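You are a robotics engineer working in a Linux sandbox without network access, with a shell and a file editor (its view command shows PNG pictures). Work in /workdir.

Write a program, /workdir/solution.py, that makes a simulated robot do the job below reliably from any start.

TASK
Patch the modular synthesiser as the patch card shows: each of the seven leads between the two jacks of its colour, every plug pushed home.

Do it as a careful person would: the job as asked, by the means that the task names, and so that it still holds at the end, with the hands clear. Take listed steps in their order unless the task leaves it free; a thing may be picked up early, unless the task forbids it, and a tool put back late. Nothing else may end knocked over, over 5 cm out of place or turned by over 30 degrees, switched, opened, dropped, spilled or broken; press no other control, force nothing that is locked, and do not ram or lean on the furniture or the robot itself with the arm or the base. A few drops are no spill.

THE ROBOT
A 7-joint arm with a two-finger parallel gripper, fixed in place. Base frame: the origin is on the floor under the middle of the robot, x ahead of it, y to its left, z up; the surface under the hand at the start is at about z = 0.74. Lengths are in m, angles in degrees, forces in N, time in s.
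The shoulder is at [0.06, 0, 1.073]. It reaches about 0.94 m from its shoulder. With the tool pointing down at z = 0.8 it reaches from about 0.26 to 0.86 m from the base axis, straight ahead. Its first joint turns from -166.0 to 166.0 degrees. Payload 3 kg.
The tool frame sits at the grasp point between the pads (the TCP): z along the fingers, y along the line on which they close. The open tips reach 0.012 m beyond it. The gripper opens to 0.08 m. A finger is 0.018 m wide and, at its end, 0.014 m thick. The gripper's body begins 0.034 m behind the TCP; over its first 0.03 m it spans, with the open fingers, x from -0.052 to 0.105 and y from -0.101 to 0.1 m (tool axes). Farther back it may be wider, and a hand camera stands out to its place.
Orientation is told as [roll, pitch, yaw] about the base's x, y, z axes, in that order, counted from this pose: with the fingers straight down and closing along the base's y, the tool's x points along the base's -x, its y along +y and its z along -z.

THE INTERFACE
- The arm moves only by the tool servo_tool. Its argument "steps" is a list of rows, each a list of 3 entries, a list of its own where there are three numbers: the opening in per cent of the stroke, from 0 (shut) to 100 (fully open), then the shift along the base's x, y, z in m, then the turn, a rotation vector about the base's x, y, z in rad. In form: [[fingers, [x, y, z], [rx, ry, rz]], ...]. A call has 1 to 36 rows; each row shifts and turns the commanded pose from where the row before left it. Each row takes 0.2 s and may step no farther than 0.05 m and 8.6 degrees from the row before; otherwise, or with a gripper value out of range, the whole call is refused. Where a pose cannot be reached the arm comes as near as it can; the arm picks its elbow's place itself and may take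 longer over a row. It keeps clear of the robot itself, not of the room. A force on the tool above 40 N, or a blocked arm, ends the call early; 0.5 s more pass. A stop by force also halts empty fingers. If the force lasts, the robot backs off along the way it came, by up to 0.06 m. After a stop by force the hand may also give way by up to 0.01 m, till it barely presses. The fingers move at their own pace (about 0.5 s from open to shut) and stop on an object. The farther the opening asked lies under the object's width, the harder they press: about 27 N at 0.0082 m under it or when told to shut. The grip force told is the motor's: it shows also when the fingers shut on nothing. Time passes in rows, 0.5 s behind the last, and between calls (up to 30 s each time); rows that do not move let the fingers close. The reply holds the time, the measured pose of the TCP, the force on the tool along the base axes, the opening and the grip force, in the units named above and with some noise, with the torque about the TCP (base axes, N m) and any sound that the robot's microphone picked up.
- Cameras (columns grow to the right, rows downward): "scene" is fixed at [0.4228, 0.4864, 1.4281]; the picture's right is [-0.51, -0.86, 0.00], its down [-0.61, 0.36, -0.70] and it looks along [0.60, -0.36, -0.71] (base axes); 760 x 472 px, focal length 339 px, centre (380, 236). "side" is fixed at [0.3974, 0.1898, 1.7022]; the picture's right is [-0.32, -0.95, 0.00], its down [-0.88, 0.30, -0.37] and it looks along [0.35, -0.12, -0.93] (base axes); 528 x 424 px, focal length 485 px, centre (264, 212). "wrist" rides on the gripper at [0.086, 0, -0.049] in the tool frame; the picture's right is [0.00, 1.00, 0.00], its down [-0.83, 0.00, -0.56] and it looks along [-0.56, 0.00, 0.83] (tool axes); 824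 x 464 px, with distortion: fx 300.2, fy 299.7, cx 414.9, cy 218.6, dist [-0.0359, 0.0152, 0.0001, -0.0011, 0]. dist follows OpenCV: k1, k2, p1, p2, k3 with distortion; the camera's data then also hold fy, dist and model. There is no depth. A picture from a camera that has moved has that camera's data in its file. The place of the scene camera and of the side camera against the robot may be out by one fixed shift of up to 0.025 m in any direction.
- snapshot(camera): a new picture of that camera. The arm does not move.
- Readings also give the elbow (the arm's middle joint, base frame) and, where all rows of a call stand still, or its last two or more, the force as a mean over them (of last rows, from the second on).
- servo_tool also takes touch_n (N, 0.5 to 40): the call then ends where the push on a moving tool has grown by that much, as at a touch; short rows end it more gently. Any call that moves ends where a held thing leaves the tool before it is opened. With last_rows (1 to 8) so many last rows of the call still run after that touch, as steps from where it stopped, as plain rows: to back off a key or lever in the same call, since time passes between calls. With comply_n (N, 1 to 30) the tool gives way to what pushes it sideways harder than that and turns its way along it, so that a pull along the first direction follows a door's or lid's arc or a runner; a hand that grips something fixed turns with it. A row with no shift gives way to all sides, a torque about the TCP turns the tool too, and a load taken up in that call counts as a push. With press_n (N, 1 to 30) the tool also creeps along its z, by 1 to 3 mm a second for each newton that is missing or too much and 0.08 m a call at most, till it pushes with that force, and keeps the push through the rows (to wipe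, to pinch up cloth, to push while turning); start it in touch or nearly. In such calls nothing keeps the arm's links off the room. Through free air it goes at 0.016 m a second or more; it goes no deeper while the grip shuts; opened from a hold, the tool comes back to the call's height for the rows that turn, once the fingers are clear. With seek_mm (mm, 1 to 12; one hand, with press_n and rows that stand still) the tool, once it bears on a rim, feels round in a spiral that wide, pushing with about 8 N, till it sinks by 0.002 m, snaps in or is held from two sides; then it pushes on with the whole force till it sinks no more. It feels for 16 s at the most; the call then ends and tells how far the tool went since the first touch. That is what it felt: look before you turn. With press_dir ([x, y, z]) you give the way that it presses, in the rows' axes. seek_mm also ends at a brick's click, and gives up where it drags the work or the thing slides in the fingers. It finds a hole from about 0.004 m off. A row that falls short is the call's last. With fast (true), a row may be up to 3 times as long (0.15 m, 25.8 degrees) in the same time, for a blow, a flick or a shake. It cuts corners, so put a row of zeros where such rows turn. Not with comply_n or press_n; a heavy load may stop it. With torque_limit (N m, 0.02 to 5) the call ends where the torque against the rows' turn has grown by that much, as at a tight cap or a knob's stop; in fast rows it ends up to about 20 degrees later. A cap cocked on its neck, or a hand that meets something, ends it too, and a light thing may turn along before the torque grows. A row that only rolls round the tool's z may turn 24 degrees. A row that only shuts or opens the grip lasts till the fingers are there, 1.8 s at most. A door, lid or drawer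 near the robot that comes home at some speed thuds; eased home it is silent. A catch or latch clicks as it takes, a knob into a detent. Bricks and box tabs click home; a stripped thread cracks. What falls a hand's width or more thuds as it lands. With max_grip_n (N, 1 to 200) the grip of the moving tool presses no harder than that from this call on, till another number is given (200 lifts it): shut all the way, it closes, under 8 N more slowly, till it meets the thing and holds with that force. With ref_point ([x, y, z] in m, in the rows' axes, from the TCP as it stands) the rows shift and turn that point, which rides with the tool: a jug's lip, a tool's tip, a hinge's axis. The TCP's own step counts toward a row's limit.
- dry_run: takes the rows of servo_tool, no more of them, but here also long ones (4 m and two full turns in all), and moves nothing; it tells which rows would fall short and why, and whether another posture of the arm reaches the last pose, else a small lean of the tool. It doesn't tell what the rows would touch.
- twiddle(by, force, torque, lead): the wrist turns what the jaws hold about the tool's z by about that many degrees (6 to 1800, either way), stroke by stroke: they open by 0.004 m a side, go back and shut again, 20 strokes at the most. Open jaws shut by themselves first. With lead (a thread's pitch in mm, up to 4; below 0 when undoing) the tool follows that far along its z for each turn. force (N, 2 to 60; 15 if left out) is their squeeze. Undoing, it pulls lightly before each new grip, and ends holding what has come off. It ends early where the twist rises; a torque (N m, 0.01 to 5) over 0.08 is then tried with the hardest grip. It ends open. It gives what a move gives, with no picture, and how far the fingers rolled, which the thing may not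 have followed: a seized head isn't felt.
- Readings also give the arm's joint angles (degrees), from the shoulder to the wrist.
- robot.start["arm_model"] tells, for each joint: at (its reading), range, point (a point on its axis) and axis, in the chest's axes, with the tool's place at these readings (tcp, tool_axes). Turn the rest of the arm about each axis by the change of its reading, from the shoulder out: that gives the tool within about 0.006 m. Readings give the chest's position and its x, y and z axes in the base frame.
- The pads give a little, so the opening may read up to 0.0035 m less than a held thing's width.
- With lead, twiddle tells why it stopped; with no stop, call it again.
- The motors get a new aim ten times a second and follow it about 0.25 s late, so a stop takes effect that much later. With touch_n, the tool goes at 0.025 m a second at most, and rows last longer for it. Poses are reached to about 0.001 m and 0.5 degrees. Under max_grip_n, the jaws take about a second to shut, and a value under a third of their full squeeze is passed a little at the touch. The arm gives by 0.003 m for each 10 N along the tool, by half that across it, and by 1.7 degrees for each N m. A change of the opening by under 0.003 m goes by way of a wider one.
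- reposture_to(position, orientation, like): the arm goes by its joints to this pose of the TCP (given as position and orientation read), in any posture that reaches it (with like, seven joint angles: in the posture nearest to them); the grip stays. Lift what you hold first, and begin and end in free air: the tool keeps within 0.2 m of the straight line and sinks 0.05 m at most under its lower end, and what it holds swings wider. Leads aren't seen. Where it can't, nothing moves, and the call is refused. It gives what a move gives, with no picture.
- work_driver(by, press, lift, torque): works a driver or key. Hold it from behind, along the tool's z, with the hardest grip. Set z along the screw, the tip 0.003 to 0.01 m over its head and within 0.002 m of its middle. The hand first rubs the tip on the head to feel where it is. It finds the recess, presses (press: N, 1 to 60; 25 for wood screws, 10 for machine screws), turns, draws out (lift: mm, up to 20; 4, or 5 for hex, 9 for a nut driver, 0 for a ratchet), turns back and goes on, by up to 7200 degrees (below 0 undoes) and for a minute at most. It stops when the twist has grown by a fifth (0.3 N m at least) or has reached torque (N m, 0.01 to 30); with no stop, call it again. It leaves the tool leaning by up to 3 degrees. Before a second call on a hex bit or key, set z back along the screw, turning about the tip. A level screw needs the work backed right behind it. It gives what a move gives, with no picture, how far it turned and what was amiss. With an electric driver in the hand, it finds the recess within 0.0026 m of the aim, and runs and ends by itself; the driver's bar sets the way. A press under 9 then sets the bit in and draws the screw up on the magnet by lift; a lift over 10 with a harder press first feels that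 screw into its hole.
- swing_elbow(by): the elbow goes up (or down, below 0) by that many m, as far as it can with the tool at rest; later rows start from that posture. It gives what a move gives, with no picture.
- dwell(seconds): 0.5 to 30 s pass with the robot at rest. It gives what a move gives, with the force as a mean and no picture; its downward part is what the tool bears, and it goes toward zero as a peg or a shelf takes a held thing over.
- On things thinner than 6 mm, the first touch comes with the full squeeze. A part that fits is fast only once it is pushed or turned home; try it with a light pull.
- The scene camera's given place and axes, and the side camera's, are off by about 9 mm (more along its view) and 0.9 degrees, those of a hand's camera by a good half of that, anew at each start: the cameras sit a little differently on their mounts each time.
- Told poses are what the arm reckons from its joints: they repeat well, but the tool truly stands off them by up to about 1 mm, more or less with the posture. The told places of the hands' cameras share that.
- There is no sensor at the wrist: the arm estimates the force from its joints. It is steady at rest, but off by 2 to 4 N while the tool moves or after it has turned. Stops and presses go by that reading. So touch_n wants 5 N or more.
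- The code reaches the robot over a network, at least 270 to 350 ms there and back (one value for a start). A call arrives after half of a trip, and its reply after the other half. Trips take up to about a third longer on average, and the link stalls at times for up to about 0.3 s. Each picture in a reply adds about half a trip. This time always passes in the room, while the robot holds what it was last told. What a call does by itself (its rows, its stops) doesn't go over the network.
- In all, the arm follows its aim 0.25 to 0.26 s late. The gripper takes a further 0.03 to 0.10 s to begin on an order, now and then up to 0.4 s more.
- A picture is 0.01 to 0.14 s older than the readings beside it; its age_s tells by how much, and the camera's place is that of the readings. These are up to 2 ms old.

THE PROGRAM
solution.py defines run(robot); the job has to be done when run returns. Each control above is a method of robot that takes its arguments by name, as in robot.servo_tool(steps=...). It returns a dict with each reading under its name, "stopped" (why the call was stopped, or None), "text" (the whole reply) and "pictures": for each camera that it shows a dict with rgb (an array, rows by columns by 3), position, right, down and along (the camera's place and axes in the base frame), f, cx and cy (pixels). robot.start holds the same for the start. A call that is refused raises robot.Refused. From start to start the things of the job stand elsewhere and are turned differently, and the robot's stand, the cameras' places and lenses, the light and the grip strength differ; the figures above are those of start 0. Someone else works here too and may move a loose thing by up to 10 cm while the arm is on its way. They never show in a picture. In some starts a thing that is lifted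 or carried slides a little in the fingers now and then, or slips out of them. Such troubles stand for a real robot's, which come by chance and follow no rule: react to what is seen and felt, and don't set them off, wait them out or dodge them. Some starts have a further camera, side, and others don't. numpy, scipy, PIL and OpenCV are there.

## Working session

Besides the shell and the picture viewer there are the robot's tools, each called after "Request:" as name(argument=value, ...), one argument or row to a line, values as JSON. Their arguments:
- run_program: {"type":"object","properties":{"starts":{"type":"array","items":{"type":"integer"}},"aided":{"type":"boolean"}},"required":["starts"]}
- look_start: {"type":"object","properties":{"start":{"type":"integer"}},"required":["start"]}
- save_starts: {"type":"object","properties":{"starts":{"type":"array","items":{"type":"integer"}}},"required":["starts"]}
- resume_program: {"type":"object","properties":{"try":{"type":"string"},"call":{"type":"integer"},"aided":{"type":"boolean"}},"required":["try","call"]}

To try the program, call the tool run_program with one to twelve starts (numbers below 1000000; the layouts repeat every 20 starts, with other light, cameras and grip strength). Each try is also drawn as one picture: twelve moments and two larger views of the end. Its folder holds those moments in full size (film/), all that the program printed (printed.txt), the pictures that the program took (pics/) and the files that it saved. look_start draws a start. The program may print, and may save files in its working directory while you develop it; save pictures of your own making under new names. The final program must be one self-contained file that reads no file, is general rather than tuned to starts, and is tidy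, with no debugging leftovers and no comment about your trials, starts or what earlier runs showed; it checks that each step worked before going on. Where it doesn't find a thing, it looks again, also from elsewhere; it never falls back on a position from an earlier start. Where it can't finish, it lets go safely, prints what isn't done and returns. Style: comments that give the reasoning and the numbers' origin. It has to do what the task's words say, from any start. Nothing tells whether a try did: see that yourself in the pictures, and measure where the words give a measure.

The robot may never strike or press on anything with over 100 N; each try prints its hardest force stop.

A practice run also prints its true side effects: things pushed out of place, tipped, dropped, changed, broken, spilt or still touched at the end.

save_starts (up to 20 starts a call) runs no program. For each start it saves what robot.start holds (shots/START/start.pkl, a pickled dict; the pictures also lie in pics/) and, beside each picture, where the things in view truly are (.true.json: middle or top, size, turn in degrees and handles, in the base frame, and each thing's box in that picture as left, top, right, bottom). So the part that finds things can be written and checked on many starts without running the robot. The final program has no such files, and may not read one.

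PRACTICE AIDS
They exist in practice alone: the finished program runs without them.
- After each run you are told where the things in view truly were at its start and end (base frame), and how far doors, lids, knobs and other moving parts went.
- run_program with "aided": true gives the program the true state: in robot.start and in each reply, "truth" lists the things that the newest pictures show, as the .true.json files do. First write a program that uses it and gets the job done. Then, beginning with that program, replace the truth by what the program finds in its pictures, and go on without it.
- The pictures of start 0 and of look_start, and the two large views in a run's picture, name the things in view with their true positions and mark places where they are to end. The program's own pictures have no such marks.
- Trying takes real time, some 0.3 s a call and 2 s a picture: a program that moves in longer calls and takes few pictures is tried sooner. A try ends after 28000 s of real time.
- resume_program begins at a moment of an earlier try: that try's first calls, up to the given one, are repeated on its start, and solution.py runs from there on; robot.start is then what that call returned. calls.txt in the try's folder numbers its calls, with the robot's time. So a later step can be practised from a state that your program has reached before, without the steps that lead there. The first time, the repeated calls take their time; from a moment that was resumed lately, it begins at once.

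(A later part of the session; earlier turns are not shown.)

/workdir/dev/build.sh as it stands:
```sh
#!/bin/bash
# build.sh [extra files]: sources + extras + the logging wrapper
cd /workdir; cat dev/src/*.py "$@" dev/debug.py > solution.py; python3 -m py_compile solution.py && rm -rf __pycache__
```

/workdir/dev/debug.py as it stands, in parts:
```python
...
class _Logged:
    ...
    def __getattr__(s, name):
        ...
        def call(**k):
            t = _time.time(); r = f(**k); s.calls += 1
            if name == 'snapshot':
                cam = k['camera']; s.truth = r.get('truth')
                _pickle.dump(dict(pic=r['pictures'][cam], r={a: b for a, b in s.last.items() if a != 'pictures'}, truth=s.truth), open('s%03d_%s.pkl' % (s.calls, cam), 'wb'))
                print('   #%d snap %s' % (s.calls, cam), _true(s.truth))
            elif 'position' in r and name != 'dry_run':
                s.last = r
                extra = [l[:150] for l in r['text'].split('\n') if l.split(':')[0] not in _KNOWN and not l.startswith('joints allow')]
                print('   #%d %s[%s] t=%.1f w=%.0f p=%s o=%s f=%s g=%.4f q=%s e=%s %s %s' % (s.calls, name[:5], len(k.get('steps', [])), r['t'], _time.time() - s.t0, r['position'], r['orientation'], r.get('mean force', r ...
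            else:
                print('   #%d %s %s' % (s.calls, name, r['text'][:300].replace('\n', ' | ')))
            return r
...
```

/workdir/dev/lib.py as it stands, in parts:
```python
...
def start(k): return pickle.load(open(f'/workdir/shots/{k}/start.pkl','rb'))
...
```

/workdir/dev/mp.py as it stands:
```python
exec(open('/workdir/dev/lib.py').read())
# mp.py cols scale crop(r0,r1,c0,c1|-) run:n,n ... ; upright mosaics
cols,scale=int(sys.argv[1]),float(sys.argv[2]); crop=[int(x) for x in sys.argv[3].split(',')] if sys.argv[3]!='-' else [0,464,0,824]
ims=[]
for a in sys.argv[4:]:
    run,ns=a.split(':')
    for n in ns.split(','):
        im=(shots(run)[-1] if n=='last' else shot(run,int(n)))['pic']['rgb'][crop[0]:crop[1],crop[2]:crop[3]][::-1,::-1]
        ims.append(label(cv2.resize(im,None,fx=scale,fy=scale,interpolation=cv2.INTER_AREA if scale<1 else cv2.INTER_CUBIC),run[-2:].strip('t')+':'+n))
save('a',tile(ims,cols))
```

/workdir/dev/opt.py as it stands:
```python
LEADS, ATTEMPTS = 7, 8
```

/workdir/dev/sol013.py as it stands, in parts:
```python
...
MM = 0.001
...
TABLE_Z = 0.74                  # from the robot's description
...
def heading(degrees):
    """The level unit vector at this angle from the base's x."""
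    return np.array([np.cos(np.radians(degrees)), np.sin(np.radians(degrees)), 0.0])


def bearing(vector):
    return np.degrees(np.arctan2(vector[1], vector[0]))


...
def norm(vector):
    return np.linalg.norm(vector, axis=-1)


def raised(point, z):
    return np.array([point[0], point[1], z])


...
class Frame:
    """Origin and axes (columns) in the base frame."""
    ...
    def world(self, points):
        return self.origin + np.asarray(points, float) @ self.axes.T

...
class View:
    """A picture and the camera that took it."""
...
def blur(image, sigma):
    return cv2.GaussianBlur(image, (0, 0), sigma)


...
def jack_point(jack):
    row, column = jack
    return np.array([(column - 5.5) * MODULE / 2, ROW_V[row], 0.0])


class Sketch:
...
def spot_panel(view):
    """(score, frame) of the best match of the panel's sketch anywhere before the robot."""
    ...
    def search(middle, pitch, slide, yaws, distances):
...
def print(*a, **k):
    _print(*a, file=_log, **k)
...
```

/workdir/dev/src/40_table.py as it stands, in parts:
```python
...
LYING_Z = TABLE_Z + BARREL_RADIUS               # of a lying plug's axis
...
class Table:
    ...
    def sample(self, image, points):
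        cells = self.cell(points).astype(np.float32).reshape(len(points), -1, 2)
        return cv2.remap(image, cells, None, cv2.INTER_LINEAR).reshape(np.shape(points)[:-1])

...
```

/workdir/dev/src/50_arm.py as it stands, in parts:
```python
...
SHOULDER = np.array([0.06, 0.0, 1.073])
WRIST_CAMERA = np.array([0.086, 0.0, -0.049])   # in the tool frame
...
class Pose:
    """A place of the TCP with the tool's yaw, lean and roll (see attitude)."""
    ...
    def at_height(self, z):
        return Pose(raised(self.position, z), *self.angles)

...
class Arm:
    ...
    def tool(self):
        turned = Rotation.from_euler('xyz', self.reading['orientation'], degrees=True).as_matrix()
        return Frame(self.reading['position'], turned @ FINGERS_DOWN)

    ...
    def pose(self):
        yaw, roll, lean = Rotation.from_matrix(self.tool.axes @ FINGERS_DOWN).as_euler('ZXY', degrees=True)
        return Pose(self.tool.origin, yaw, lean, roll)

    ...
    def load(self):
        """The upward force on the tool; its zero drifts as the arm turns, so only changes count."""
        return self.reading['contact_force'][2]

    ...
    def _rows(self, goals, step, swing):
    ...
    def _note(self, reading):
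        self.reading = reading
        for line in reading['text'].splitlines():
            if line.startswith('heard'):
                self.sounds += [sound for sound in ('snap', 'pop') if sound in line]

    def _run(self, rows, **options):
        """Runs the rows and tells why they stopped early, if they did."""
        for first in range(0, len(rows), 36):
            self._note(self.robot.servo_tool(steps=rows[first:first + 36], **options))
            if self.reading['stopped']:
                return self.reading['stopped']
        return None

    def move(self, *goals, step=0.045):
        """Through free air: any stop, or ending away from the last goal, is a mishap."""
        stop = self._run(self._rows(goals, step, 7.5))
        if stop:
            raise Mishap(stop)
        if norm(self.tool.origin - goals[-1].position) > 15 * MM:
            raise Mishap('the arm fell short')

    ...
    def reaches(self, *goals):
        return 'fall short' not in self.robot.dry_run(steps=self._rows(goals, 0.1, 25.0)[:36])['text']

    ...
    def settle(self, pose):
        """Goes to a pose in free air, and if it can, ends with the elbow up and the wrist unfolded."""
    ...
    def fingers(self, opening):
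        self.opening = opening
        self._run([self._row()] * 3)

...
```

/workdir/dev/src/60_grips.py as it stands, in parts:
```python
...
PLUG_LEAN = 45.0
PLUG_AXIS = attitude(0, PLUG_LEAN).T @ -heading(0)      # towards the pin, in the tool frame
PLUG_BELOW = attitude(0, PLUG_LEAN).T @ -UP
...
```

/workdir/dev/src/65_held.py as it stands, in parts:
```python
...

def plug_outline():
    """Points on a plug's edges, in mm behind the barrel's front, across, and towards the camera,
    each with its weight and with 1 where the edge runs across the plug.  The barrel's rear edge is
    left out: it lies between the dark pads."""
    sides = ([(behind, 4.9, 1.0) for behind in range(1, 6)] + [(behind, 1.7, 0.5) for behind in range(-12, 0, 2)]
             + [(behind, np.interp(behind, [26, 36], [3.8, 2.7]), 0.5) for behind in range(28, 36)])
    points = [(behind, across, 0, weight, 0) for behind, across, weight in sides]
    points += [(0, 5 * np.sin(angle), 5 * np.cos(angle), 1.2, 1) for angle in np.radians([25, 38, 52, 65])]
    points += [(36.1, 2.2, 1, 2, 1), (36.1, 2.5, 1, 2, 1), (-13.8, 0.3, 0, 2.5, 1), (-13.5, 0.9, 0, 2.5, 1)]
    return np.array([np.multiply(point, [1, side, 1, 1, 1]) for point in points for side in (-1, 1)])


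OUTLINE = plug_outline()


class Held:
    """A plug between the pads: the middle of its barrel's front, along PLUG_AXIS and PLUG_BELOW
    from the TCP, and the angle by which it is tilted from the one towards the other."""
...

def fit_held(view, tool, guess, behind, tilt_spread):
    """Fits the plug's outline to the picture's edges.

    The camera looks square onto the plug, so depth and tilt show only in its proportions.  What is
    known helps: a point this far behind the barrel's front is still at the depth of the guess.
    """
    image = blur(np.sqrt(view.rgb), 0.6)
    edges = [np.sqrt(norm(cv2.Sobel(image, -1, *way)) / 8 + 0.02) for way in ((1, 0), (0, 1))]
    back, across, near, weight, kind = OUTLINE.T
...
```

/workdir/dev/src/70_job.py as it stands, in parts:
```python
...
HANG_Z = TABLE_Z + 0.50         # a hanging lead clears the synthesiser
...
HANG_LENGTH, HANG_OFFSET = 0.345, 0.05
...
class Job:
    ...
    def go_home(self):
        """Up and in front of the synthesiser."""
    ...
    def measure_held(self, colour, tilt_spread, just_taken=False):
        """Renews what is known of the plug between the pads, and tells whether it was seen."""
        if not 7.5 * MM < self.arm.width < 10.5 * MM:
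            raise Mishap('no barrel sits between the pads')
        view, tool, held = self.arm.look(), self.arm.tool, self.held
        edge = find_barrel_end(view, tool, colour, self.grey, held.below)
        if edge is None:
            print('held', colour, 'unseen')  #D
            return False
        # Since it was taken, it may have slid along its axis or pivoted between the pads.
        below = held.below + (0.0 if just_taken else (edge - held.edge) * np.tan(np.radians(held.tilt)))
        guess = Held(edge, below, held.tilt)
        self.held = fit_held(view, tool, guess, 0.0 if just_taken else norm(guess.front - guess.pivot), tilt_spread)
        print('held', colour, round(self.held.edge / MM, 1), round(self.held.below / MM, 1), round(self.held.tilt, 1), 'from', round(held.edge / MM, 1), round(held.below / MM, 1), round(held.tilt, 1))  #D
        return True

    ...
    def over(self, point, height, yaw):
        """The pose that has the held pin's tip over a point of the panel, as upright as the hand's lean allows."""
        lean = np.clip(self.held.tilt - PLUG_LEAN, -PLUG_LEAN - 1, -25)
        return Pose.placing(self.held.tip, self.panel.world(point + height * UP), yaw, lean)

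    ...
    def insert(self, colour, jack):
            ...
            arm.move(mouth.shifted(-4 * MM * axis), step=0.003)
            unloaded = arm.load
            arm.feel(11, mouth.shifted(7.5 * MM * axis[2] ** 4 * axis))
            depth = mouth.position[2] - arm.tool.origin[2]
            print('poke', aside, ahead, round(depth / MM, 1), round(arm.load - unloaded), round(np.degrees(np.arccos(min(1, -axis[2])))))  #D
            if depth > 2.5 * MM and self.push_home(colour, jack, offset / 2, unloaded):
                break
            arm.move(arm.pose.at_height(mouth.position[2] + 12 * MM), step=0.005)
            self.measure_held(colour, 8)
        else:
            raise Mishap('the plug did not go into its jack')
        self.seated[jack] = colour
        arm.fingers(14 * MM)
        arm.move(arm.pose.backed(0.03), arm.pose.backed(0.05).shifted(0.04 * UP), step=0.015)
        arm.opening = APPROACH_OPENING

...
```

```bash
cd /workdir/dev; python3 - <<'E'
import re
p='src/65_held.py'; s=open(p).read()
a=s.index('def plug_outline'); b=s.index('OUTLINE = plug_outline()')
s=s[:a]+'''def plug_outline():
    """Points on a plug's edges, in mm: behind the barrel's front, across, and towards the camera
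    (twice: with the barrel's face turned from the camera, and to it).  Then comes each point's
    weight, and 1 where the edge runs across the plug."""
    sides = ([(behind, 4.9, 1.0) for behind in range(1, 6)] + [(behind, 1.7, 0.5) for behind in range(-12, 0, 2)]
             + [(behind, np.interp(behind, [26, 36], [3.8, 2.7]), 0.5) for behind in range(28, 36)])
    points = [(behind, across, 0, 0, weight, 0) for behind, across, weight in sides]
    for near, across, _ in (4.7 * heading(angle) for angle in (25, 38, 52, 65)):        # the barrel's rim
        points += [(0, across, near, -near, 1.2, 1), (0, across, near, near, 0.5, 1)]
    points += [(0, 0.3, 4.7, 1.7, 2.5, 1), (0, 0.9, 4.7, 1.5, 2.5, 1),                  # the pin's root
               (-13.95, 0.3, 0, 0, 2.5, 1), (-13.65, 0.9, 0, 0, 2.5, 1),                # its tip
               (26, 4.1, 2, 2, 1, 1), (26, 4.5, 2, 2, 1, 1),                            # the barrel's shoulder
               (36.3, 2.2, 1, 1, 2, 1), (36.3, 2.5, 1, 1, 2, 1)]                        # the sleeve's end
    return np.array([np.multiply(point, [1, side, 1, 1, 1, 1]) for point in points for side in (-1, 1)])


'''+s[b:]
a=s.index('def fit_held')
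s=s[:a]+'''def fit_held(view, tool, guess, behind, depth_spread, tilt_spread, least_tilt=-90.0):
    """Fits the plug's outline to the picture's edges.

    The camera looks square onto the plug, so depth and tilt show only in its proportions.  What is
    known helps: a point this far behind the barrel's front is near the depth of the guess.
    """
    image = blur(np.sqrt(view.rgb), 0.6)
    edges = [np.sqrt(norm(cv2.Sobel(image, -1, *way)) / 8 + 0.02) for way in ((1, 0), (0, 1))]
    back, across, near, far, weight, kind = OUTLINE.T
    known_depth = guess.below / MM - behind / MM * np.sin(np.radians(guess.tilt))

    def scored(values):
        edge, depth, tilt, side = values.T[..., None]
        cos, sin = np.cos(np.radians(tilt)), np.sin(np.radians(tilt))
        below = depth + behind / MM * sin
        facing = (WRIST_CAMERA @ PLUG_AXIS / MM - edge) * cos + (WRIST_CAMERA @ PLUG_BELOW / MM - below) * sin > 0
        rise = np.where(facing, far, near)
        points = np.stack([edge - back * cos + rise * sin, below - back * sin - rise * cos, side + across], -1)
        points = tool.world(points @ np.array([PLUG_AXIS, PLUG_BELOW, (0, 1, 0)]) * MM)
        fit = sum(view.sample(points[:, kind == way], edges[way]) @ weight[kind == way] for way in (0, 1))
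        doubt = (((depth - known_depth) * MM / depth_spread) ** 2 + ((tilt - guess.tilt) / tilt_spread) ** 2
                 + (np.maximum(least_tilt - tilt, 0) / 2) ** 2)
        return fit / weight.sum() - 0.015 * doubt[:, 0]

    best = np.array([guess.edge / MM, known_depth, guess.tilt, 0.0])
    for spans, counts in (((2, 0, 0, 1.5), (9, 1, 1, 13)), ((2, 0, 21, 0), (11, 1, 22, 1)),
                          ((0.4, 0.8, 4, 0.3), (5, 5, 9, 3)), ((0.15, 0.4, 1.5, 0.1), (3, 5, 7, 3))):
        steps = np.meshgrid(*[np.linspace(-span, span, count) for span, count in zip(spans, counts)])
        trials = best + np.reshape(steps, (4, -1)).T
        best = trials[scored(trials).argmax()]
    edge, depth, tilt, _ = best
    return Held(edge * MM, depth * MM + behind * np.sin(np.radians(tilt)), tilt)
'''
open(p,'w').write(s)

p='src/70_job.py'; s=open(p).read()
a=s.index('        # Since it was taken, it may have slid'); b=s.index("        print('held', colour, round(self.held.edge")
s=s[:a]+'''        if just_taken:                          # its front is still level with where it lay; its tail can't be lower
            level = self.arm.pose.lean - PLUG_LEAN
            guess = Held(edge, held.below + (edge - held.edge) * np.tan(np.radians(level)), held.tilt)
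            self.held = fit_held(view, tool, guess, 0.0, 0.5 * MM, tilt_spread, level - 2)
        else:                                   # it may have slid along its axis, or pivoted between the pads
            guess = Held(edge, held.below + (edge - held.edge) * np.tan(np.radians(held.tilt)), held.tilt)
            self.held = fit_held(view, tool, guess, norm(guess.front - guess.pivot), 0.1 * MM, tilt_spread)
'''+s[b:]
s=s.replace("""            self.measure_held(colour, 8)
""","""            self.measure_held(colour, 4)
""")
open(p,'w').write(s)
E
./build.sh dev/opt.py; cd /workdir; sed -n '/#28 /,/#33 /p' runs/016_start7/log.txt | cut -c1-260; sed -n '/#66 /,/#72 /p' runs/016_start7/log.txt | cut -c1-260;  sed -n '/#302 /,/#308 /p' runs/016_start7/log.txt | cut -c1-260
```

```text
   #28 snap wrist [-233, 170, -46] t90 [-243, 211, -46] t90
   #29 servo[3] t=53.3 w=63 p=[0.7994, 0.3415, 0.7711] o=[-0.1, -15.1, 76.9] f=[-1.0, 1.2, 2.0] g=0.0260 q=[16, 73, 14, 50, -1, 50, -57] e=[0.37, 0.11, 1.09]  
   #30 servo[5] t=55.1 w=64 p=[0.7993, 0.3448, 0.7555] o=[-0.2, -15.0, 76.9] f=[0.0, -1.1, 3.6] g=0.0258 q=[16, 76, 14, 47, -1, 50, -57] e=[0.37, 0.11, 1.07] {'touch_n': 14} 
   #31 servo[3] t=56.2 w=66 p=[0.7991, 0.3456, 0.7556] o=[-0.2, -14.9, 77.3] f=[-1.52, -2.23, 6.19] g=0.0184 q=[16, 76, 14, 46, -1, 50, -58] e=[0.37, 0.11, 1.07]  ['stopped in row 1: the force on the tool passed its limit at 40 N (the readings are from after t
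   #32 servo[3] t=57.7 w=68 p=[0.7985, 0.3453, 0.7755] o=[-0.2, -15.0, 77.3] f=[-0.2, 0.4, -0.3] g=0.0029 q=[16, 72, 14, 50, -1, 50, -57] e=[0.37, 0.11, 1.09]  
lay [ 180. -267.  -46.] 75 0.4
   #33 servo[13] t=61.8 w=75 p=[0.5691, 0.2457, 1.2402] o=[0.1, 10.1, 77.3] f=[0.1, 0.3, -0.3] g=0.0029 q=[13, 6, 17, 85, -9, 96, -48] e=[0.17, 0.05, 1.38]  
   #66 dry_run every row is in reach
   #67 servo[9] t=125.3 w=145 p=[0.5128, 0.0895, 0.8122] o=[0.0, -14.9, 9.3] f=[0.8, -0.7, -0.6] g=0.0177 q=[8, 17, -2, 151, -26, -4, 23] e=[0.23, 0.02, 1.35]  
   #68 snap wrist [-154, -43, 11] t1 [-75, -146, -38] t62
   #69 servo[3] t=127.9 w=149 p=[0.5283, 0.0893, 0.7703] o=[0.0, -15.1, 0.6] f=[1.4, -2.4, -1.0] g=0.0256 q=[20, 27, -12, 146, -21, -8, 30] e=[0.27, 0.06, 1.32]  
   #70 servo[5] t=130.1 w=152 p=[0.5316, 0.0911, 0.7552] o=[0.0, -15.2, 0.7] f=[2.3, -0.8, 0.8] g=0.0256 q=[20, 30, -12, 145, -20, -10, 30] e=[0.28, 0.06, 1.31] {'touch_n': 14} ['stopped in row 5: the force on the tool passed its limit at 40 N (the readings ar
   #71 servo[3] t=131.7 w=153 p=[0.5318, 0.0911, 0.7551] o=[-0.1, -15.2, 0.7] f=[1.89, -0.54, 0.57] g=0.0091 q=[20, 30, -12, 145, -20, -10, 30] e=[0.28, 0.06, 1.31]  
   #72 servo[3] t=133.1 w=155 p=[0.5314, 0.0913, 0.7751] o=[-0.1, -15.2, 0.7] f=[0.3, -0.1, -1.2] g=0.0091 q=[20, 26, -12, 146, -21, -7, 30] e=[0.26, 0.06, 1.32]  
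   #302 dry_run every row is in reach
   #303 servo[18] t=583.4 w=577 p=[0.7862, -0.3011, 0.7976] o=[-0.1, 45.1, -123.2] f=[1.7, -4.0, -3.2] g=0.0175 q=[-44, 72, 24, 55, 26, 60, 74] e=[0.32, -0.2, 1.1]  
   #304 snap wrist [274, 81, -46] t90 [286, 121, -46] t90
   #305 servo[3] t=586.9 w=580 p=[0.802, -0.2751, 0.7641] o=[-0.3, 44.9, -123.4] f=[2.8, -2.5, -5.3] g=0.0255 q=[-40, 76, 24, 51, 26, 58, 74] e=[0.33, -0.18, 1.07]  
   #306 servo[4] t=588.7 w=580 p=[0.8087, -0.265, 0.7567] o=[0.4, 45.0, -122.3] f=[-2.0, -0.9, 2.5] g=0.0255 q=[-39, 78, 24, 48, 26, 58, 74] e=[0.33, -0.18, 1.06] {'touch_n': 14} ['stopped in row 4: the force on the tool passed its limit at 40 N (the readings 
   #307 servo[3] t=590.4 w=581 p=[0.8087, -0.2648, 0.7567] o=[0.4, 45.0, -122.3] f=[-1.85, -1.02, 2.15] g=0.0087 q=[-39, 78, 24, 48, 26, 58, 74] e=[0.33, -0.18, 1.06]  
   #308 servo[3] t=591.8 w=583 p=[0.8091, -0.2647, 0.7759] o=[0.3, 45.0, -122.3] f=[-1.1, -1.2, 1.1] g=0.0087 q=[-40, 75, 24, 51, 26, 58, 75] e=[0.33, -0.18, 1.08]  
```

```bash
cd /workdir; grep -B3 -A3 "fell short" runs/016_start10/log.txt | cut -c1-330; python3 dev/mp.py 3 1.3 130,420,270,560 016_start7:$(grep -E "snap wrist" runs/016_start7/log.txt | sed -E 's/ +#([0-9]+).*/\1/' | awk '$1>=370 && $1<=416' | head -6 | paste -sd,)
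```

```text
   #330 dry_run would fall short: row 1 (row 1: joint 6 at its end (1 is at the shoulder); short by 0.034 m and 3.0 degrees; another posture of the arm reaches the last pose)
   #331 servo[2] t=561.2 w=604 p=[0.4939, -0.2794, 0.9337] o=[-0.1, -41.4, -22.8] f=[1.5, 1.7, 1.6] g=0.0094 q=[77, -25, -103, 152, 37, -26, -54] e=[0.1, -0.16, 1.35]  
   #332 servo[7] t=563.4 w=607 p=[0.4939, -0.2806, 0.8703] o=[-0.1, -41.2, -22.9] f=[1.3, 1.5, 1.4] g=0.0094 q=[110, -24, -146, 153, 1, -33, -20] e=[0.17, -0.16, 1.33]  ['out of reach, approached as far as the arm can: row 5 (row 5: joint 6 at its end (1 is at the shoulder); short by 0.009 m and 0.0 degrees)']
MISHAP blue the arm fell short
   #333 servo[19] t=568.2 w=613 p=[0.3505, -0.1321, 0.8394] o=[0.0, 45.0, -45.2] f=[0.6, -0.3, 0.5] g=0.0092 q=[29, 27, -57, 139, 30, 77, -10] e=[0.25, 0.03, 1.33]  
   #334 servo[4] t=569.8 w=614 p=[0.3488, -0.1337, 0.7741] o=[0.0, 45.0, -45.1] f=[0.2, -0.4, 1.8] g=0.0092 q=[22, 38, -48, 136, 39, 73, -17] e=[0.3, 0.03, 1.29]  
   #335 servo[4] t=571.4 w=616 p=[0.3502, -0.1326, 0.7592] o=[0.0, 45.0, -44.6] f=[-0.7, 2.0, -0.3] g=0.0092 q=[21, 40, -46, 135, 40, 72, -18] e=[0.31, 0.03, 1.28] {'touch_n': 10} 
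```

View /workdir/pics/a.png

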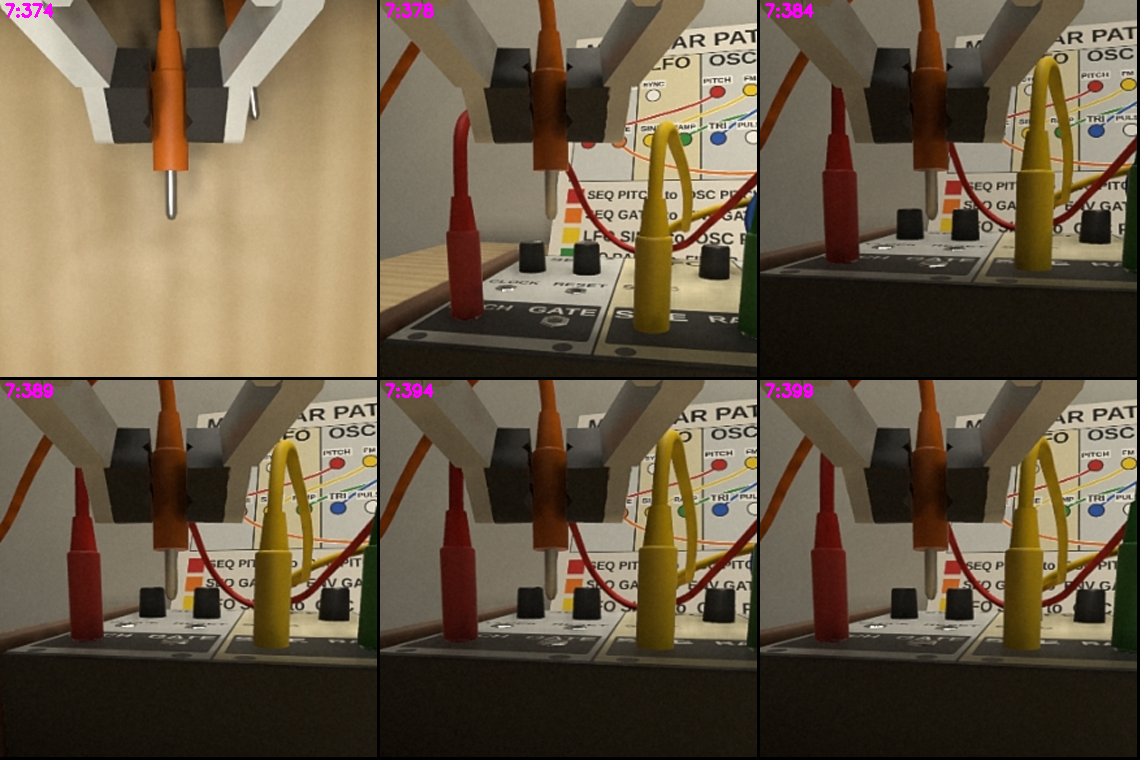

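```bash
cd /workdir; sed -n '/#322 /,/#330 /p' runs/016_start10/log.txt | cut -c1-230; sed -n '/#368 /,/#416 /p' runs/016_start7/log.txt | grep -E "^(held|poke|push|MIS)|snap w" | cut -c1-200; grep -h "passed its limit" runs/016_start7/log.txt | head -1 | sed 's/.*\[.stopped/stopped/'
```

```text
   #322 servo[4] t=544.9 w=586 p=[0.3416, -0.1215, 0.7548] o=[0.0, 44.9, -24.9] f=[0.5, 0.4, 1.5] g=0.0179 q=[-18, 27, -6, 139, 4, 59, -2] e=[0.27, -0.07, 1.32] {'touch_n': 14} 
   #323 servo[3] t=546.5 w=587 p=[0.3415, -0.1214, 0.7548] o=[0.0, 44.9, -24.9] f=[0.79, 0.16, 1.09] g=0.0094 q=[-18, 27, -6, 139, 4, 59, -2] e=[0.26, -0.07, 1.32]  
   #324 servo[3] t=547.9 w=588 p=[0.3411, -0.1213, 0.7749] o=[0.0, 44.9, -24.9] f=[1.0, -0.2, -0.3] g=0.0094 q=[-17, 24, -6, 140, 4, 61, -2] e=[0.25, -0.07, 1.33]  
   #325 snap wrist [-41, -277, -23] t81 [-3, -270, -45] t90
held blue 19.3 9.5 8.5 from 21.5 9.8 6.0
lane [-121. -248.  -45.] -21
   #326 servo[11] t=551.7 w=592 p=[0.3962, -0.1407, 1.2404] o=[-0.2, 10.0, -25.1] f=[1.2, 0.4, 0.6] g=0.0094 q=[-16, -28, -5, 120, -2, 98, 5] e=[-0.01, 0.01, 1.39]  
   #327 servo[5] t=553.5 w=594 p=[0.3469, -0.0582, 1.24] o=[0.0, 15.2, 10.3] f=[1.0, -0.7, 1.3] g=0.0094 q=[-7, -37, -1, 126, -5, 105, -18] e=[-0.06, 0.01, 1.37]  
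   #328 servo[23] t=559.1 w=600 p=[0.4944, -0.2812, 0.853] o=[0.3, -36.8, -23.1] f=[-0.3, 1.3, 1.3] g=0.0094 q=[93, -37, -120, 148, 37, -33, -60] e=[0.14, -0.22, 1.3]  
   #329 snap wrist [-42, -43, 54] t5 [-111, -178, -42] t75
held blue 19.0 7.9 3.5 from 19.3 9.5 8.5
   #330 dry_run would fall short: row 1 (row 1: joint 6 at its end (1 is at the shoulder); short by 0.034 m and 3.0 degrees; another posture of the arm reaches the last pose)
   #369 snap wrist 
   #374 snap wrist 
held orange 20.2 9.9 0.5 from 21.6 10.1 6.0
   #378 snap wrist 
held orange 19.4 10.5 -1.0 from 20.2 9.9 0.5
poke 0 0 2.4 -3 0
   #384 snap wrist 
held orange 20.0 11.2 -0.5 from 19.4 10.5 -1.0
poke 0 -2.8 1.9 2 0
   #389 snap wrist 
held orange 19.3 10.4 -1.5 from 20.0 11.2 -0.5
poke 0 2.8 1.3 2 0
   #394 snap wrist 
held orange 19.6 10.2 -3.0 from 19.3 10.4 -1.5
poke 2.5 0 1.5 5 2
   #399 snap wrist 
held orange 19.5 10.0 -3.0 from 19.6 10.2 -3.0
poke -2.5 0 1.6 5 2
   #404 snap wrist 
held orange 19.2 9.1 -6.5 from 19.5 10.0 -3.0
poke 0 -5.6 1.0 0 5
   #409 snap wrist 
held orange 19.3 9.1 -5.5 from 19.2 9.1 -6.5
poke 0 5.6 1.3 5 4
   #414 snap wrist 
held orange 19.0 9.5 -6.0 from 19.3 9.1 -5.5
MISHAP orange the plug did not go into its jack
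stopped in row 1: the force on the tool passed its limit at 40 N (the readings are from after the stop); the commanded pose is now the measured one']
```

```bash
cd /workdir; sed -n '/#377 /,/#394 /p' runs/016_start7/log.txt | cut -c1-250; sed -n '/#416 /,/#440 /p' runs/016_start7/log.txt | grep -E "^(held|poke|push|MIS|grip|lane)|touch_n': 11" | cut -c1-250; python3 - <<'E'
import pickle
s=pickle.load(open('/workdir/runs/016_start7/state.pkl','rb'));print(s['panel'])
E
```

```text
   #377 servo[24] t=735.1 w=714 p=[0.6101, 0.1428, 0.8534] o=[0.4, -44.4, 15.5] f=[-0.5, 0.9, 2.4] g=0.0091 q=[50, 27, -32, 125, 154, 14, -141] e=[0.22, 0.13, 1.32]  
   #378 snap wrist 
held orange 19.4 10.5 -1.0 from 20.2 9.9 0.5
   #379 dry_run every row is in reach
   #380 servo[2] t=737.1 w=717 p=[0.6085, 0.1421, 0.8334] o=[0.3, -46.1, 15.7] f=[0.5, 0.9, 5.5] g=0.0091 q=[52, 30, -34, 126, 158, 18, -144] e=[0.23, 0.14, 1.31]  
   #381 servo[2] t=738.4 w=718 p=[0.6084, 0.142, 0.8276] o=[0.2, -46.0, 15.7] f=[0.1, -0.1, 2.8] g=0.0091 q=[52, 31, -33, 126, 159, 19, -144] e=[0.23, 0.15, 1.31]  
   #382 servo[6] t=740.5 w=721 p=[0.6093, 0.1424, 0.8214] o=[-0.4, -46.0, 15.8] f=[-0.8, 0.9, -0.1] g=0.0091 q=[53, 32, -34, 125, 160, 19, -144] e=[0.23, 0.15, 1.3] {'touch_n': 11} ["stopped in row 6: the force on the tool changed by as much as was a
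poke 0 0 2.4 -3 0
   #383 servo[3] t=741.9 w=723 p=[0.6089, 0.1425, 0.836] o=[-0.4, -46.0, 15.7] f=[-0.1, 1.1, -0.3] g=0.0091 q=[53, 30, -34, 126, 159, 18, -144] e=[0.23, 0.14, 1.31]  
   #384 snap wrist 
held orange 20.0 11.2 -0.5 from 19.4 10.5 -1.0
   #385 servo[1] t=743.6 w=725 p=[0.6059, 0.1416, 0.8349] o=[0.1, -45.7, 16.0] f=[-0.1, 1.0, 0.3] g=0.0091 q=[52, 29, -34, 126, 158, 18, -143] e=[0.23, 0.14, 1.32]  
   #386 servo[3] t=745.0 w=727 p=[0.6051, 0.1409, 0.8285] o=[-0.5, -45.3, 15.8] f=[-1.0, -0.2, -0.3] g=0.0091 q=[53, 30, -34, 126, 159, 18, -143] e=[0.23, 0.15, 1.31]  
   #387 servo[6] t=747.2 w=730 p=[0.6063, 0.1419, 0.8226] o=[0.1, -45.6, 15.9] f=[-1.3, 2.1, 1.2] g=0.0091 q=[53, 31, -34, 126, 158, 20, -143] e=[0.23, 0.15, 1.31] {'touch_n': 11} ["stopped in row 6: the force on the tool changed by as much as was as
poke 0 -2.8 1.9 2 0
   #388 servo[3] t=748.6 w=731 p=[0.6059, 0.1415, 0.8355] o=[0.1, -45.6, 15.9] f=[-0.4, 1.4, -0.9] g=0.0091 q=[53, 29, -34, 126, 158, 18, -143] e=[0.23, 0.14, 1.32]  
   #389 snap wrist 
held orange 19.3 10.4 -1.5 from 20.0 11.2 -0.5
   #390 servo[1] t=750.2 w=734 p=[0.6117, 0.1431, 0.8338] o=[0.1, -45.6, 15.9] f=[1.0, 1.2, -0.8] g=0.0091 q=[52, 30, -34, 125, 157, 18, -142] e=[0.23, 0.15, 1.31]  
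   #391 servo[3] t=751.7 w=736 p=[0.6112, 0.1432, 0.8284] o=[0.2, -46.3, 15.3] f=[0.6, 1.3, 0.3] g=0.0091 q=[53, 31, -34, 125, 159, 19, -143] e=[0.23, 0.15, 1.31]  
   #392 servo[7] t=754.0 w=738 p=[0.6117, 0.1433, 0.8225] o=[-0.4, -46.1, 16.2] f=[-1.3, -1.2, 2.7] g=0.0091 q=[53, 32, -34, 125, 159, 20, -142] e=[0.23, 0.15, 1.3] {'touch_n': 11} ["stopped in row 7: the force on the tool changed by as much as was a
poke 0 2.8 1.3 2 0
   #393 servo[3] t=755.4 w=740 p=[0.6113, 0.1431, 0.835] o=[-0.3, -46.1, 16.2] f=[-1.5, -0.8, -1.7] g=0.0091 q=[54, 30, -35, 125, 158, 18, -142] e=[0.23, 0.15, 1.31]  
   #394 snap wrist 
grip orange ready [-124. -261.  -46.] [-10.  45.   0.] 0.3
held orange 19.8 10.1 1.5 from 20.9 10.3 6.0
lane [ -99. -261.  -46.] 7
held orange 18.1 9.2 -1.5 from 19.8 10.1 1.5
   #440 servo[6] t=830.4 w=811 p=[0.6097, 0.1425, 0.8209] o=[0.1, -46.4, 15.8] f=[0.3, -0.7, 0.7] g=0.0089 q=[69, 40, -48, 127, 152, 25, -126] e=[0.21, 0.2, 1.28] {'touch_n': 11} ["stopped in row 6: the force on the tool changed by as much as was ask
(array([0.67034991, 0.02238994, 0.79064762]), array([[ 6.60073811e-02,  9.97818990e-01, -5.38185005e-04],
       [-9.97819086e-01,  6.60071996e-02, -3.48347916e-04],
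       [-3.12064080e-04,  5.60004804e-04,  9.99999795e-01]]))
```

```bash
cd /workdir; sed -n '/#440 /,/#456 /p' runs/016_start7/log.txt | cut -c1-200; grep -h "^poke" runs/016_start*/log.txt | awk '{print $4}' | sort -n | awk '{printf "%s ", $1}'; grep -h "touch_n': 11" runs/016_start7/log.txt | head -1 | sed 's/.*touch_n//'
```

```text
   #440 servo[6] t=830.4 w=811 p=[0.6097, 0.1425, 0.8209] o=[0.1, -46.4, 15.8] f=[0.3, -0.7, 0.7] g=0.0089 q=[69, 40, -48, 127, 152, 25, -126] e=[0.21, 0.2, 1.28] {'touch_n': 11} ["stopped in row 6: t
poke 0 0 1.7 -4 0
   #441 servo[3] t=831.8 w=813 p=[0.61, 0.1428, 0.8344] o=[0.5, -46.0, 15.5] f=[-0.4, -1.0, -1.7] g=0.0089 q=[69, 37, -48, 128, 150, 23, -125] e=[0.2, 0.2, 1.29]  
   #442 snap wrist 
held orange 17.9 8.9 -3.0 from 18.1 9.2 -1.5
   #443 servo[1] t=833.3 w=815 p=[0.6086, 0.142, 0.832] o=[-0.1, -45.6, 15.4] f=[0.9, -0.7, -1.6] g=0.0089 q=[69, 38, -48, 127, 151, 23, -125] e=[0.2, 0.2, 1.29]  
   #444 servo[2] t=834.5 w=817 p=[0.6079, 0.1426, 0.8267] o=[0.1, -46.4, 15.8] f=[-0.3, -0.7, -0.3] g=0.0089 q=[69, 39, -49, 128, 152, 24, -126] e=[0.2, 0.2, 1.29]  
   #445 servo[6] t=836.6 w=820 p=[0.6079, 0.1415, 0.8155] o=[-0.5, -46.1, 16.3] f=[-0.2, 0.1, 0.7] g=0.0089 q=[69, 41, -48, 127, 153, 25, -126] e=[0.21, 0.21, 1.28] {'touch_n': 11} 
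poke 0 -2.8 6.9 1 2
   #446 servo[8] t=839.0 w=823 p=[0.6081, 0.1415, 0.8072] o=[-0.5, -46.2, 16.2] f=[-0.92, -2.88, 7.95] g=0.0089 q=[69, 42, -48, 127, 154, 26, -126] e=[0.21, 0.21, 1.27] {'press_n': 13, 'press_dir': [0
push 0 ['snap'] -0.5 10 -0.5
   #447 servo[1] t=840.0 w=825 p=[0.6082, 0.1416, 0.8073] o=[-0.7, -45.8, 16.3] f=[-0.1, -3.4, -3.4] g=0.0089 q=[69, 42, -48, 127, 154, 26, -126] e=[0.21, 0.21, 1.27]  
   #448 servo[3] t=841.5 w=826 p=[0.6085, 0.1425, 0.8081] o=[-0.1, -46.1, 15.9] f=[0.18, -0.52, -1.25] g=0.0141 q=[69, 42, -48, 127, 154, 26, -126] e=[0.21, 0.21, 1.27]  
   #449 servo[7] t=843.7 w=827 p=[0.5739, 0.1323, 0.882] o=[-0.2, -46.1, 16.0] f=[0.6, 1.0, -0.1] g=0.0141 q=[78, 26, -57, 135, 149, 19, -130] e=[0.16, 0.16, 1.34]  
===== orange 9
   #450 servo[3] t=846.2 w=828 p=[0.5294, 0.0708, 0.9805] o=[0.0, -34.7, 15.8] f=[0.3, -0.2, -2.1] g=0.0181 q=[32, -10, -15, 157, 47, -4, -47] e=[0.09, -0.01, 1.4]  
   #451 servo[8] t=848.9 w=829 p=[0.4839, 0.0095, 0.995] o=[0.0, 20.1, 3.7] f=[3.4, 0.0, -3.5] g=0.0181 q=[-14, -4, 15, 132, 0, 72, -3] e=[0.12, 0.01, 1.39]  
   #452 snap wrist 
grip orange ready [-152. -189.  -46.] [ 2. 30.  0.] 1.0
   #453 dry_run every row is in reach
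   #454 servo[8] t=853.2 w=832 p=[0.5098, 0.1663, 0.8068] o=[0.1, 29.9, 6.0] f=[3.1, -1.7, -3.8] g=0.0181 q=[-2, 31, 21, 118, -5, 62, 16] e=[0.29, 0.02, 1.3]  
   #455 snap wrist 
   #456 servo[3] t=856.1 w=835 p=[0.4873, 0.1627, 0.7692] o=[0.1, 30.0, 4.4] f=[3.1, -2.0, -1.8] g=0.0181 q=[-2, 34, 20, 122, -5, 56, 17] e=[0.3, 0.02, 1.29]  
-4.1 -0.4 -0.1 -0.0 0.0 0.1 0.3 0.3 0.3 0.3 0.3 0.4 0.5 0.5 0.5 0.5 0.6 0.6 0.6 0.6 0.7 0.7 0.8 0.8 0.9 1.0 1.0 1.1 1.1 1.2 1.2 1.2 1.3 1.3 1.3 1.3 1.4 1.5 1.5 1.6 1.6 1.7 1.7 1.8 1.9 1.9 2.0 2.0 2.0 2.3 2.3 2.4 2.4 3.3 3.4 3.4 3.4 3.6 3.7 3.8 3.9 4.1 4.2 4.2 4.3 4.6 4.6 4.9 5.1 5.3 5.3 5.6 5.6 5.8 6.2 6.2 6.3 6.4 6.4 6.4 6.4 6.5 6.5 6.5 6.7 6.7 6.8 6.8 6.8 6.9 7.0 7.1 7.1 7.2 7.3 ': 11} 
```

```bash
cd /workdir; cat > dev/t20.py <<'E'
import re,glob,sys,pickle,numpy as np
for d in sorted(sum([glob.glob('runs/%s_*'%r) for r in sys.argv[1:]],[])):
    L=open(d+'/log.txt').read().split('\n'); st=pickle.load(open(d+'/state.pkl','rb')); o,ax=st['panel']
    py=np.degrees(np.arctan2(ax[1,1],ax[0,1])); out=[]
    for i,l in enumerate(L[:-3]):
        if 'dry_run' in l and L[i-1].startswith('held') and 'snap' in L[i-2]:
            m=re.search(r'p=\[(.*?)\].*q=\[(.*?)\]',L[i-3]); p=eval(m.group(1)); q=eval(m.group(2))
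            out.append('%s%d/%d%s'%('' ,q[4],q[5],'!' if 'short' in l else ''))
    print(d[5:],'r=%.2f az=%.0f yaw=%.0f'%(np.hypot(o[0]-.06,o[1]),np.degrees(np.arctan2(o[1],o[0]-.06)),py),' '.join(out))
E
python3 dev/t20.py 013 016; python3 - <<'E'
exec(open('/workdir/dev/lib.py').read())
for k in range(20):
    t=json.load(open(glob.glob(f'/workdir/shots/{k}/pics/*scene.true.json')[0])); t=t if isinstance(t,list) else t.get('things',t)
    s=start(k); _,p=max((spot_panel(View(s['pictures'][c])) for c in('scene','wrist')),key=lambda f:f[0]); o=p.origin
    print(k,'r=%.2f az=%.0f yaw=%.0f'%(np.hypot(o[0]-.06,o[1]),np.degrees(np.arctan2(o[1],o[0]-.06)),p.yaw),end=' | ')
print(s['arm_model'])
E
```

```text
013_start0 r=0.64 az=1 yaw=13 128/26 128/25 128/32 109/28 121/30 102/21 116/40 23/-19 100/28 132/19 131/22 129/32 99/32
013_start1 r=0.66 az=-6 yaw=-2 139/12 54/-24 131/13 110/12 123/13 123/34 122/22 108/23 108/22 146/10 99/10 155/9 155/9
013_start10 r=0.56 az=-38 yaw=-45 164/15 143/27
013_start16 r=0.57 az=-53 yaw=-55 163/15 158/16 158/17 137/20 150/19 133/21 138/31 129/23 151/23 124/25 163/15 159/16
013_start2 r=0.61 az=-8 yaw=11 124/30 104/32 115/33 99/33 110/43 96/35 124/34 89/31 132/30 0/-33! 132/30
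013_start7 r=0.61 az=2 yaw=4 157/11 147/15
016_start0 r=0.64 az=1 yaw=13 124/14
016_start1 r=0.66 az=-6 yaw=-2 132/12
016_start10 r=0.56 az=-38 yaw=-45 164/14 159/18 147/17 150/17 141/20 129/30 149/21 37/-33! 42/-31! 145/25 136/25 156/20 132/24 80/0 129/26 -134/33
016_start16 r=0.57 az=-53 yaw=-55 153/8 138/19 154/18 137/16 143/21 129/24 148/25 126/26 152/21 121/26 122/36 129/20 114/32 120/33 109/33
016_start2 r=0.61 az=-8 yaw=11 124/24 121/36 103/29 114/35
016_start7 r=0.61 az=2 yaw=4 152/13 116/10 136/15 121/22 -4/-27! 129/29 126/25 116/19 156/10 114/19 154/14 144/18 109/20 121/30 100/26 111/41 98/28
0 r=0.66 az=2 yaw=14 | 1 r=0.67 az=-5 yaw=-4 | 2 r=0.61 az=-8 yaw=11 | 3 r=0.62 az=3 yaw=5 | 4 r=0.67 az=-1 yaw=2 | 5 r=0.59 az=-3 yaw=-4 | 6 r=0.67 az=-5 yaw=11 | 7 r=0.60 az=2 yaw=2 | 8 r=0.63 az=3 yaw=-10 | 9 r=0.60 az=1 yaw=-10 | 10 r=0.56 az=-38 yaw=-46 | 11 r=0.61 az=-4 yaw=-4 | 12 r=0.58 az=1 yaw=17 | 13 r=0.61 az=2 yaw=-7 | 14 r=0.67 az=-6 yaw=5 | 15 r=0.61 az=-38 yaw=-43 | 16 r=0.57 az=-53 yaw=-55 | 17 r=0.67 az=-4 yaw=-4 | 18 r=0.57 az=2 yaw=-4 | 19 r=0.54 az=-7 yaw=-7 | {'at': [21.06, -35.83, -0.33, 150.07, -0.2, 65.79, 20.88], 'range': [[-164.0, 164.0], [-99.0, 99.0], [-164.0, 164.0], [6.0, 174.0], [-164.0, 164.0], [-33.0, 179.0], [-209.0, 119.0]], 'point': [[0.06, 0.0, 0.0], [0.06, 0.0, 0.0], [-0.1126, -0.0665, 0.2562], [-0.0501, -0.0429, 0.3045], [0.3089, 0.0937, 0.2221], [0.3089, 0.0937, 0.2221], [0.391, 0.125, 0.115]], 'axis': [[0.0, 0.0, 1.0], [-0.3594, 0.9332, 0.0], [-0.5463, -0.2104, 0.8107], [-0.355, 0.9349, 0.0034], [0.852, 0.325, -0.4105], [-0.3564, 0.9344, 0.0001], [-0.0004, 0.0, -1.0]], 'slides': [False, False, False, False, False, False, False], 'tcp': [0.391, 0.125, 0.015], 'tool_axes': [[-1.0, 0.0001, 0.0004], [0.0001, 1.0, 0.0], [-0.0004, 0.0, -1.0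]]}
```

```bash
cd /workdir; python3 - <<'E'
p='dev/debug.py'; s=open(p).read()
s=s.replace("""            t = _time.time(); r = f(**k); s.calls += 1
""","""            t = _time.time()
            try: r = f(**k)
            except s.Refused as e:
                print('   REFUSED', name, str(e)[:300]); raise
            s.calls += 1
""")
open(p,'w').write(s)
E
cat > dev/exp_flip.py <<'E'
LEADS, ATTEMPTS = 7, 8
def run(robot):
    job = Job(robot); arm = job.arm
    _, job.panel = max((spot_panel(View(robot.start['pictures'][c])) for c in ('scene', 'wrist')), key=lambda f: f[0])
    job.panel.origin[2] += 0.01
    job.held = Held(20*MM, 9*MM, 0)
    q = lambda: [round(x) for x in arm.reading['joint angles']]
    arm.fingers(0.01)
    for col, ang in ((0, -21), (2, 7), (4, -21), (4, -35), (6, -7), (9, -21), (9, 21), (3, 35)):
      for strat in (0, 1):
        jack = ('front', col)
        try:
            job.go_home()
            anchor = raised(job.panel.world(jack_point(jack)), LYING_Z)
            plug = Frame.facing(anchor - 0.22 * heading(job.panel.yaw + ang), job.panel.yaw + ang)
            swung = job.panel.yaw + 55
            start = plug.world([0, -0.035, 0]) - HANG_OFFSET * heading(swung)
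            end = job.over(jack_point(jack), 40 * MM, swung - 15)
            def on(share, height, lean): return Pose(raised(start + share * (end.position - start), TABLE_Z + height), swung, lean)
            arm.settle(on(0, 0, 15).at_height(HANG_Z))
            arm.move(on(0, HANG_LENGTH, 12), on(0.17, 0.295, 5), on(0.45, 0.235, -15), on(0.75, 0.17, -36), step=0.03)
            a = q()
            if strat: arm._note(robot.swing_elbow(by=0.3))
            b = q()
            arm._run(arm._rows([end, job.over(jack_point(jack), 28 * MM, job.panel.yaw + 12)], 0.03, 7.5))
            ok = arm.reaches(job.over(jack_point(jack), -20 * MM, job.panel.yaw + 12))
            print('R', col, ang, strat, a, b if strat else '', q(), ok)
            if not ok:
                az = bearing(arm.pose.position - SHOULDER)
                arm._run(arm._rows([job.over(jack_point(jack), 0.09, job.panel.yaw + 12), job.over(jack_point(jack), 0.11, az + 60)], 0.03, 7.5))
                a = q(); arm._note(robot.swing_elbow(by=0.3)); b = q()
                arm._run(arm._rows([job.over(jack_point(jack), 0.09, job.panel.yaw + 30), job.over(jack_point(jack), 0.04, job.panel.yaw + 12)], 0.03, 7.5))
                print('R  fallback', a, b, q(), arm.reaches(job.over(jack_point(jack), -20 * MM, job.panel.yaw + 12)))
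        except Mishap as m: print('R mishap', m, q())
    job.go_home()
E
dev/build.sh dev/exp_flip.py
```

```text
(no output)
```

Request:
run_program(
  starts=[10,19],
  aided=true,
)

```text
start 10: the program ran to its end; ended at 292 s after 106 calls; force stops 0; side effects: none; picture: runs/017_start10/film.png
truly, at the start (base frame, m): red modular lead middle [0.782, -0.24, 0.743]; red patch plug middle [0.709, -0.324, 0.745], turned 108.0 degrees; red patch plug middle [0.748, -0.337, 0.745], turned 151.0 degrees; blue modular lead middle [0.789, -0.15, 0.744]; blue patch plug middle [0.706, -0.219, 0.745], turned -41.0 degrees; blue patch plug middle [0.733, -0.243, 0.745], turned -41.0 degrees; pink modular lead middle [0.766, -0.095, 0.743]; pink patch plug middle [0.662, -0.142, 0.745], turned 1.0 degrees; pink patch plug middle [0.69, -0.16, 0.745], turned -49.0 degrees; yellow modular lead middle [0.637, -0.022, 0.743]; yellow patch plug middle [0.557, -0.095, 0.745], turned -26.0 degrees; yellow patch plug middle [0.591, -0.12, 0.745], turned 29.0 degrees; green modular lead middle [0.421, -0.718, 0.743]; green patch plug middle [0.508, -0.653, 0.745], turned 103.0 degrees; green patch plug middle [0.526, -0.691, 0.745], turned -40.0 degrees; orange modular lead middle [0.258, -0.619, 0.743]
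truly, at the end (base frame, m): red modular lead middle [0.782, -0.24, 0.743]; red patch plug middle [0.709, -0.324, 0.745], turned 108.0 degrees; red patch plug middle [0.748, -0.337, 0.745], turned 151.0 degrees; blue modular lead middle [0.789, -0.15, 0.744]; blue patch plug middle [0.706, -0.219, 0.745], turned -41.0 degrees; blue patch plug middle [0.733, -0.243, 0.745], turned -41.0 degrees; pink modular lead middle [0.766, -0.095, 0.743]; pink patch plug middle [0.662, -0.142, 0.745], turned 1.0 degrees; pink patch plug middle [0.69, -0.16, 0.745], turned -49.0 degrees; yellow modular lead middle [0.637, -0.022, 0.743]; yellow patch plug middle [0.557, -0.095, 0.745], turned -26.0 degrees; yellow patch plug middle [0.591, -0.12, 0.745], turned 29.0 degrees; green modular lead middle [0.421, -0.718, 0.743]; green patch plug middle [0.508, -0.653, 0.745], turned 103.0 degrees; green patch plug middle [0.526, -0.691, 0.745], turned -40.0 degrees; orange modular lead middle [0.258, -0.619, 0.743]
END wall 101 calls 106

start 19: the program ran to its end; ended at 317 s after 118 calls; force stops 0; side effects: none; picture: runs/017_start19/film.png
truly, at the start (base frame, m): red modular lead middle [0.77, 0.269, 0.743]; red patch plug middle [0.742, 0.164, 0.745], turned 153.0 degrees; red patch plug middle [0.783, 0.161, 0.745], turned 157.0 degrees; blue modular lead middle [0.66, 0.258, 0.743]; blue patch plug middle [0.649, 0.15, 0.745], turned 15.0 degrees; blue patch plug middle [0.691, 0.154, 0.745], turned 165.0 degrees; pink modular lead middle [0.586, 0.262, 0.743]; pink patch plug middle [0.555, 0.159, 0.745], turned 4.0 degrees; pink patch plug middle [0.596, 0.154, 0.745], turned 154.0 degrees; yellow modular lead middle [0.464, 0.281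, 0.743]; yellow patch plug middle [0.47, 0.173, 0.745], turned 24.0 degrees; yellow patch plug middle [0.51, 0.183, 0.745], turned 79.0 degrees; green modular lead middle [0.717, -0.446, 0.743]; green patch plug middle [0.697, -0.34, 0.745], turned 167.0 degrees; green patch plug middle [0.739, -0.34, 0.745], turned 24.0 degrees; orange modular lead middle [0.65, -0.471, 0.743]
truly, at the end (base frame, m): red modular lead middle [0.77, 0.269, 0.743]; red patch plug middle [0.742, 0.164, 0.745], turned 153.0 degrees; red patch plug middle [0.783, 0.161, 0.745], turned 157.0 degrees; blue modular lead middle [0.66, 0.258, 0.743]; blue patch plug middle [0.649, 0.15, 0.745], turned 15.0 degrees; blue patch plug middle [0.691, 0.154, 0.745], turned 165.0 degrees; pink modular lead middle [0.586, 0.262, 0.743]; pink patch plug middle [0.555, 0.159, 0.745], turned 4.0 degrees; pink patch plug middle [0.596, 0.154, 0.745], turned 154.0 degrees; yellow modular lead middle [0.464, 0.281, 0.743]; yellow patch plug middle [0.47, 0.173, 0.745], turned 24.0 degrees; yellow patch plug middle [0.51, 0.183, 0.745], turned 79.0 degrees; green modular lead middle [0.717, -0.446, 0.743]; green patch plug middle [0.697, -0.34, 0.745], turned 167.0 degrees; green patch plug middle [0.739, -0.34, 0.745], turned 24.0 degrees; orange modular lead middle [0.65, -0.471, 0.743]
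END wall 109 calls 118
```

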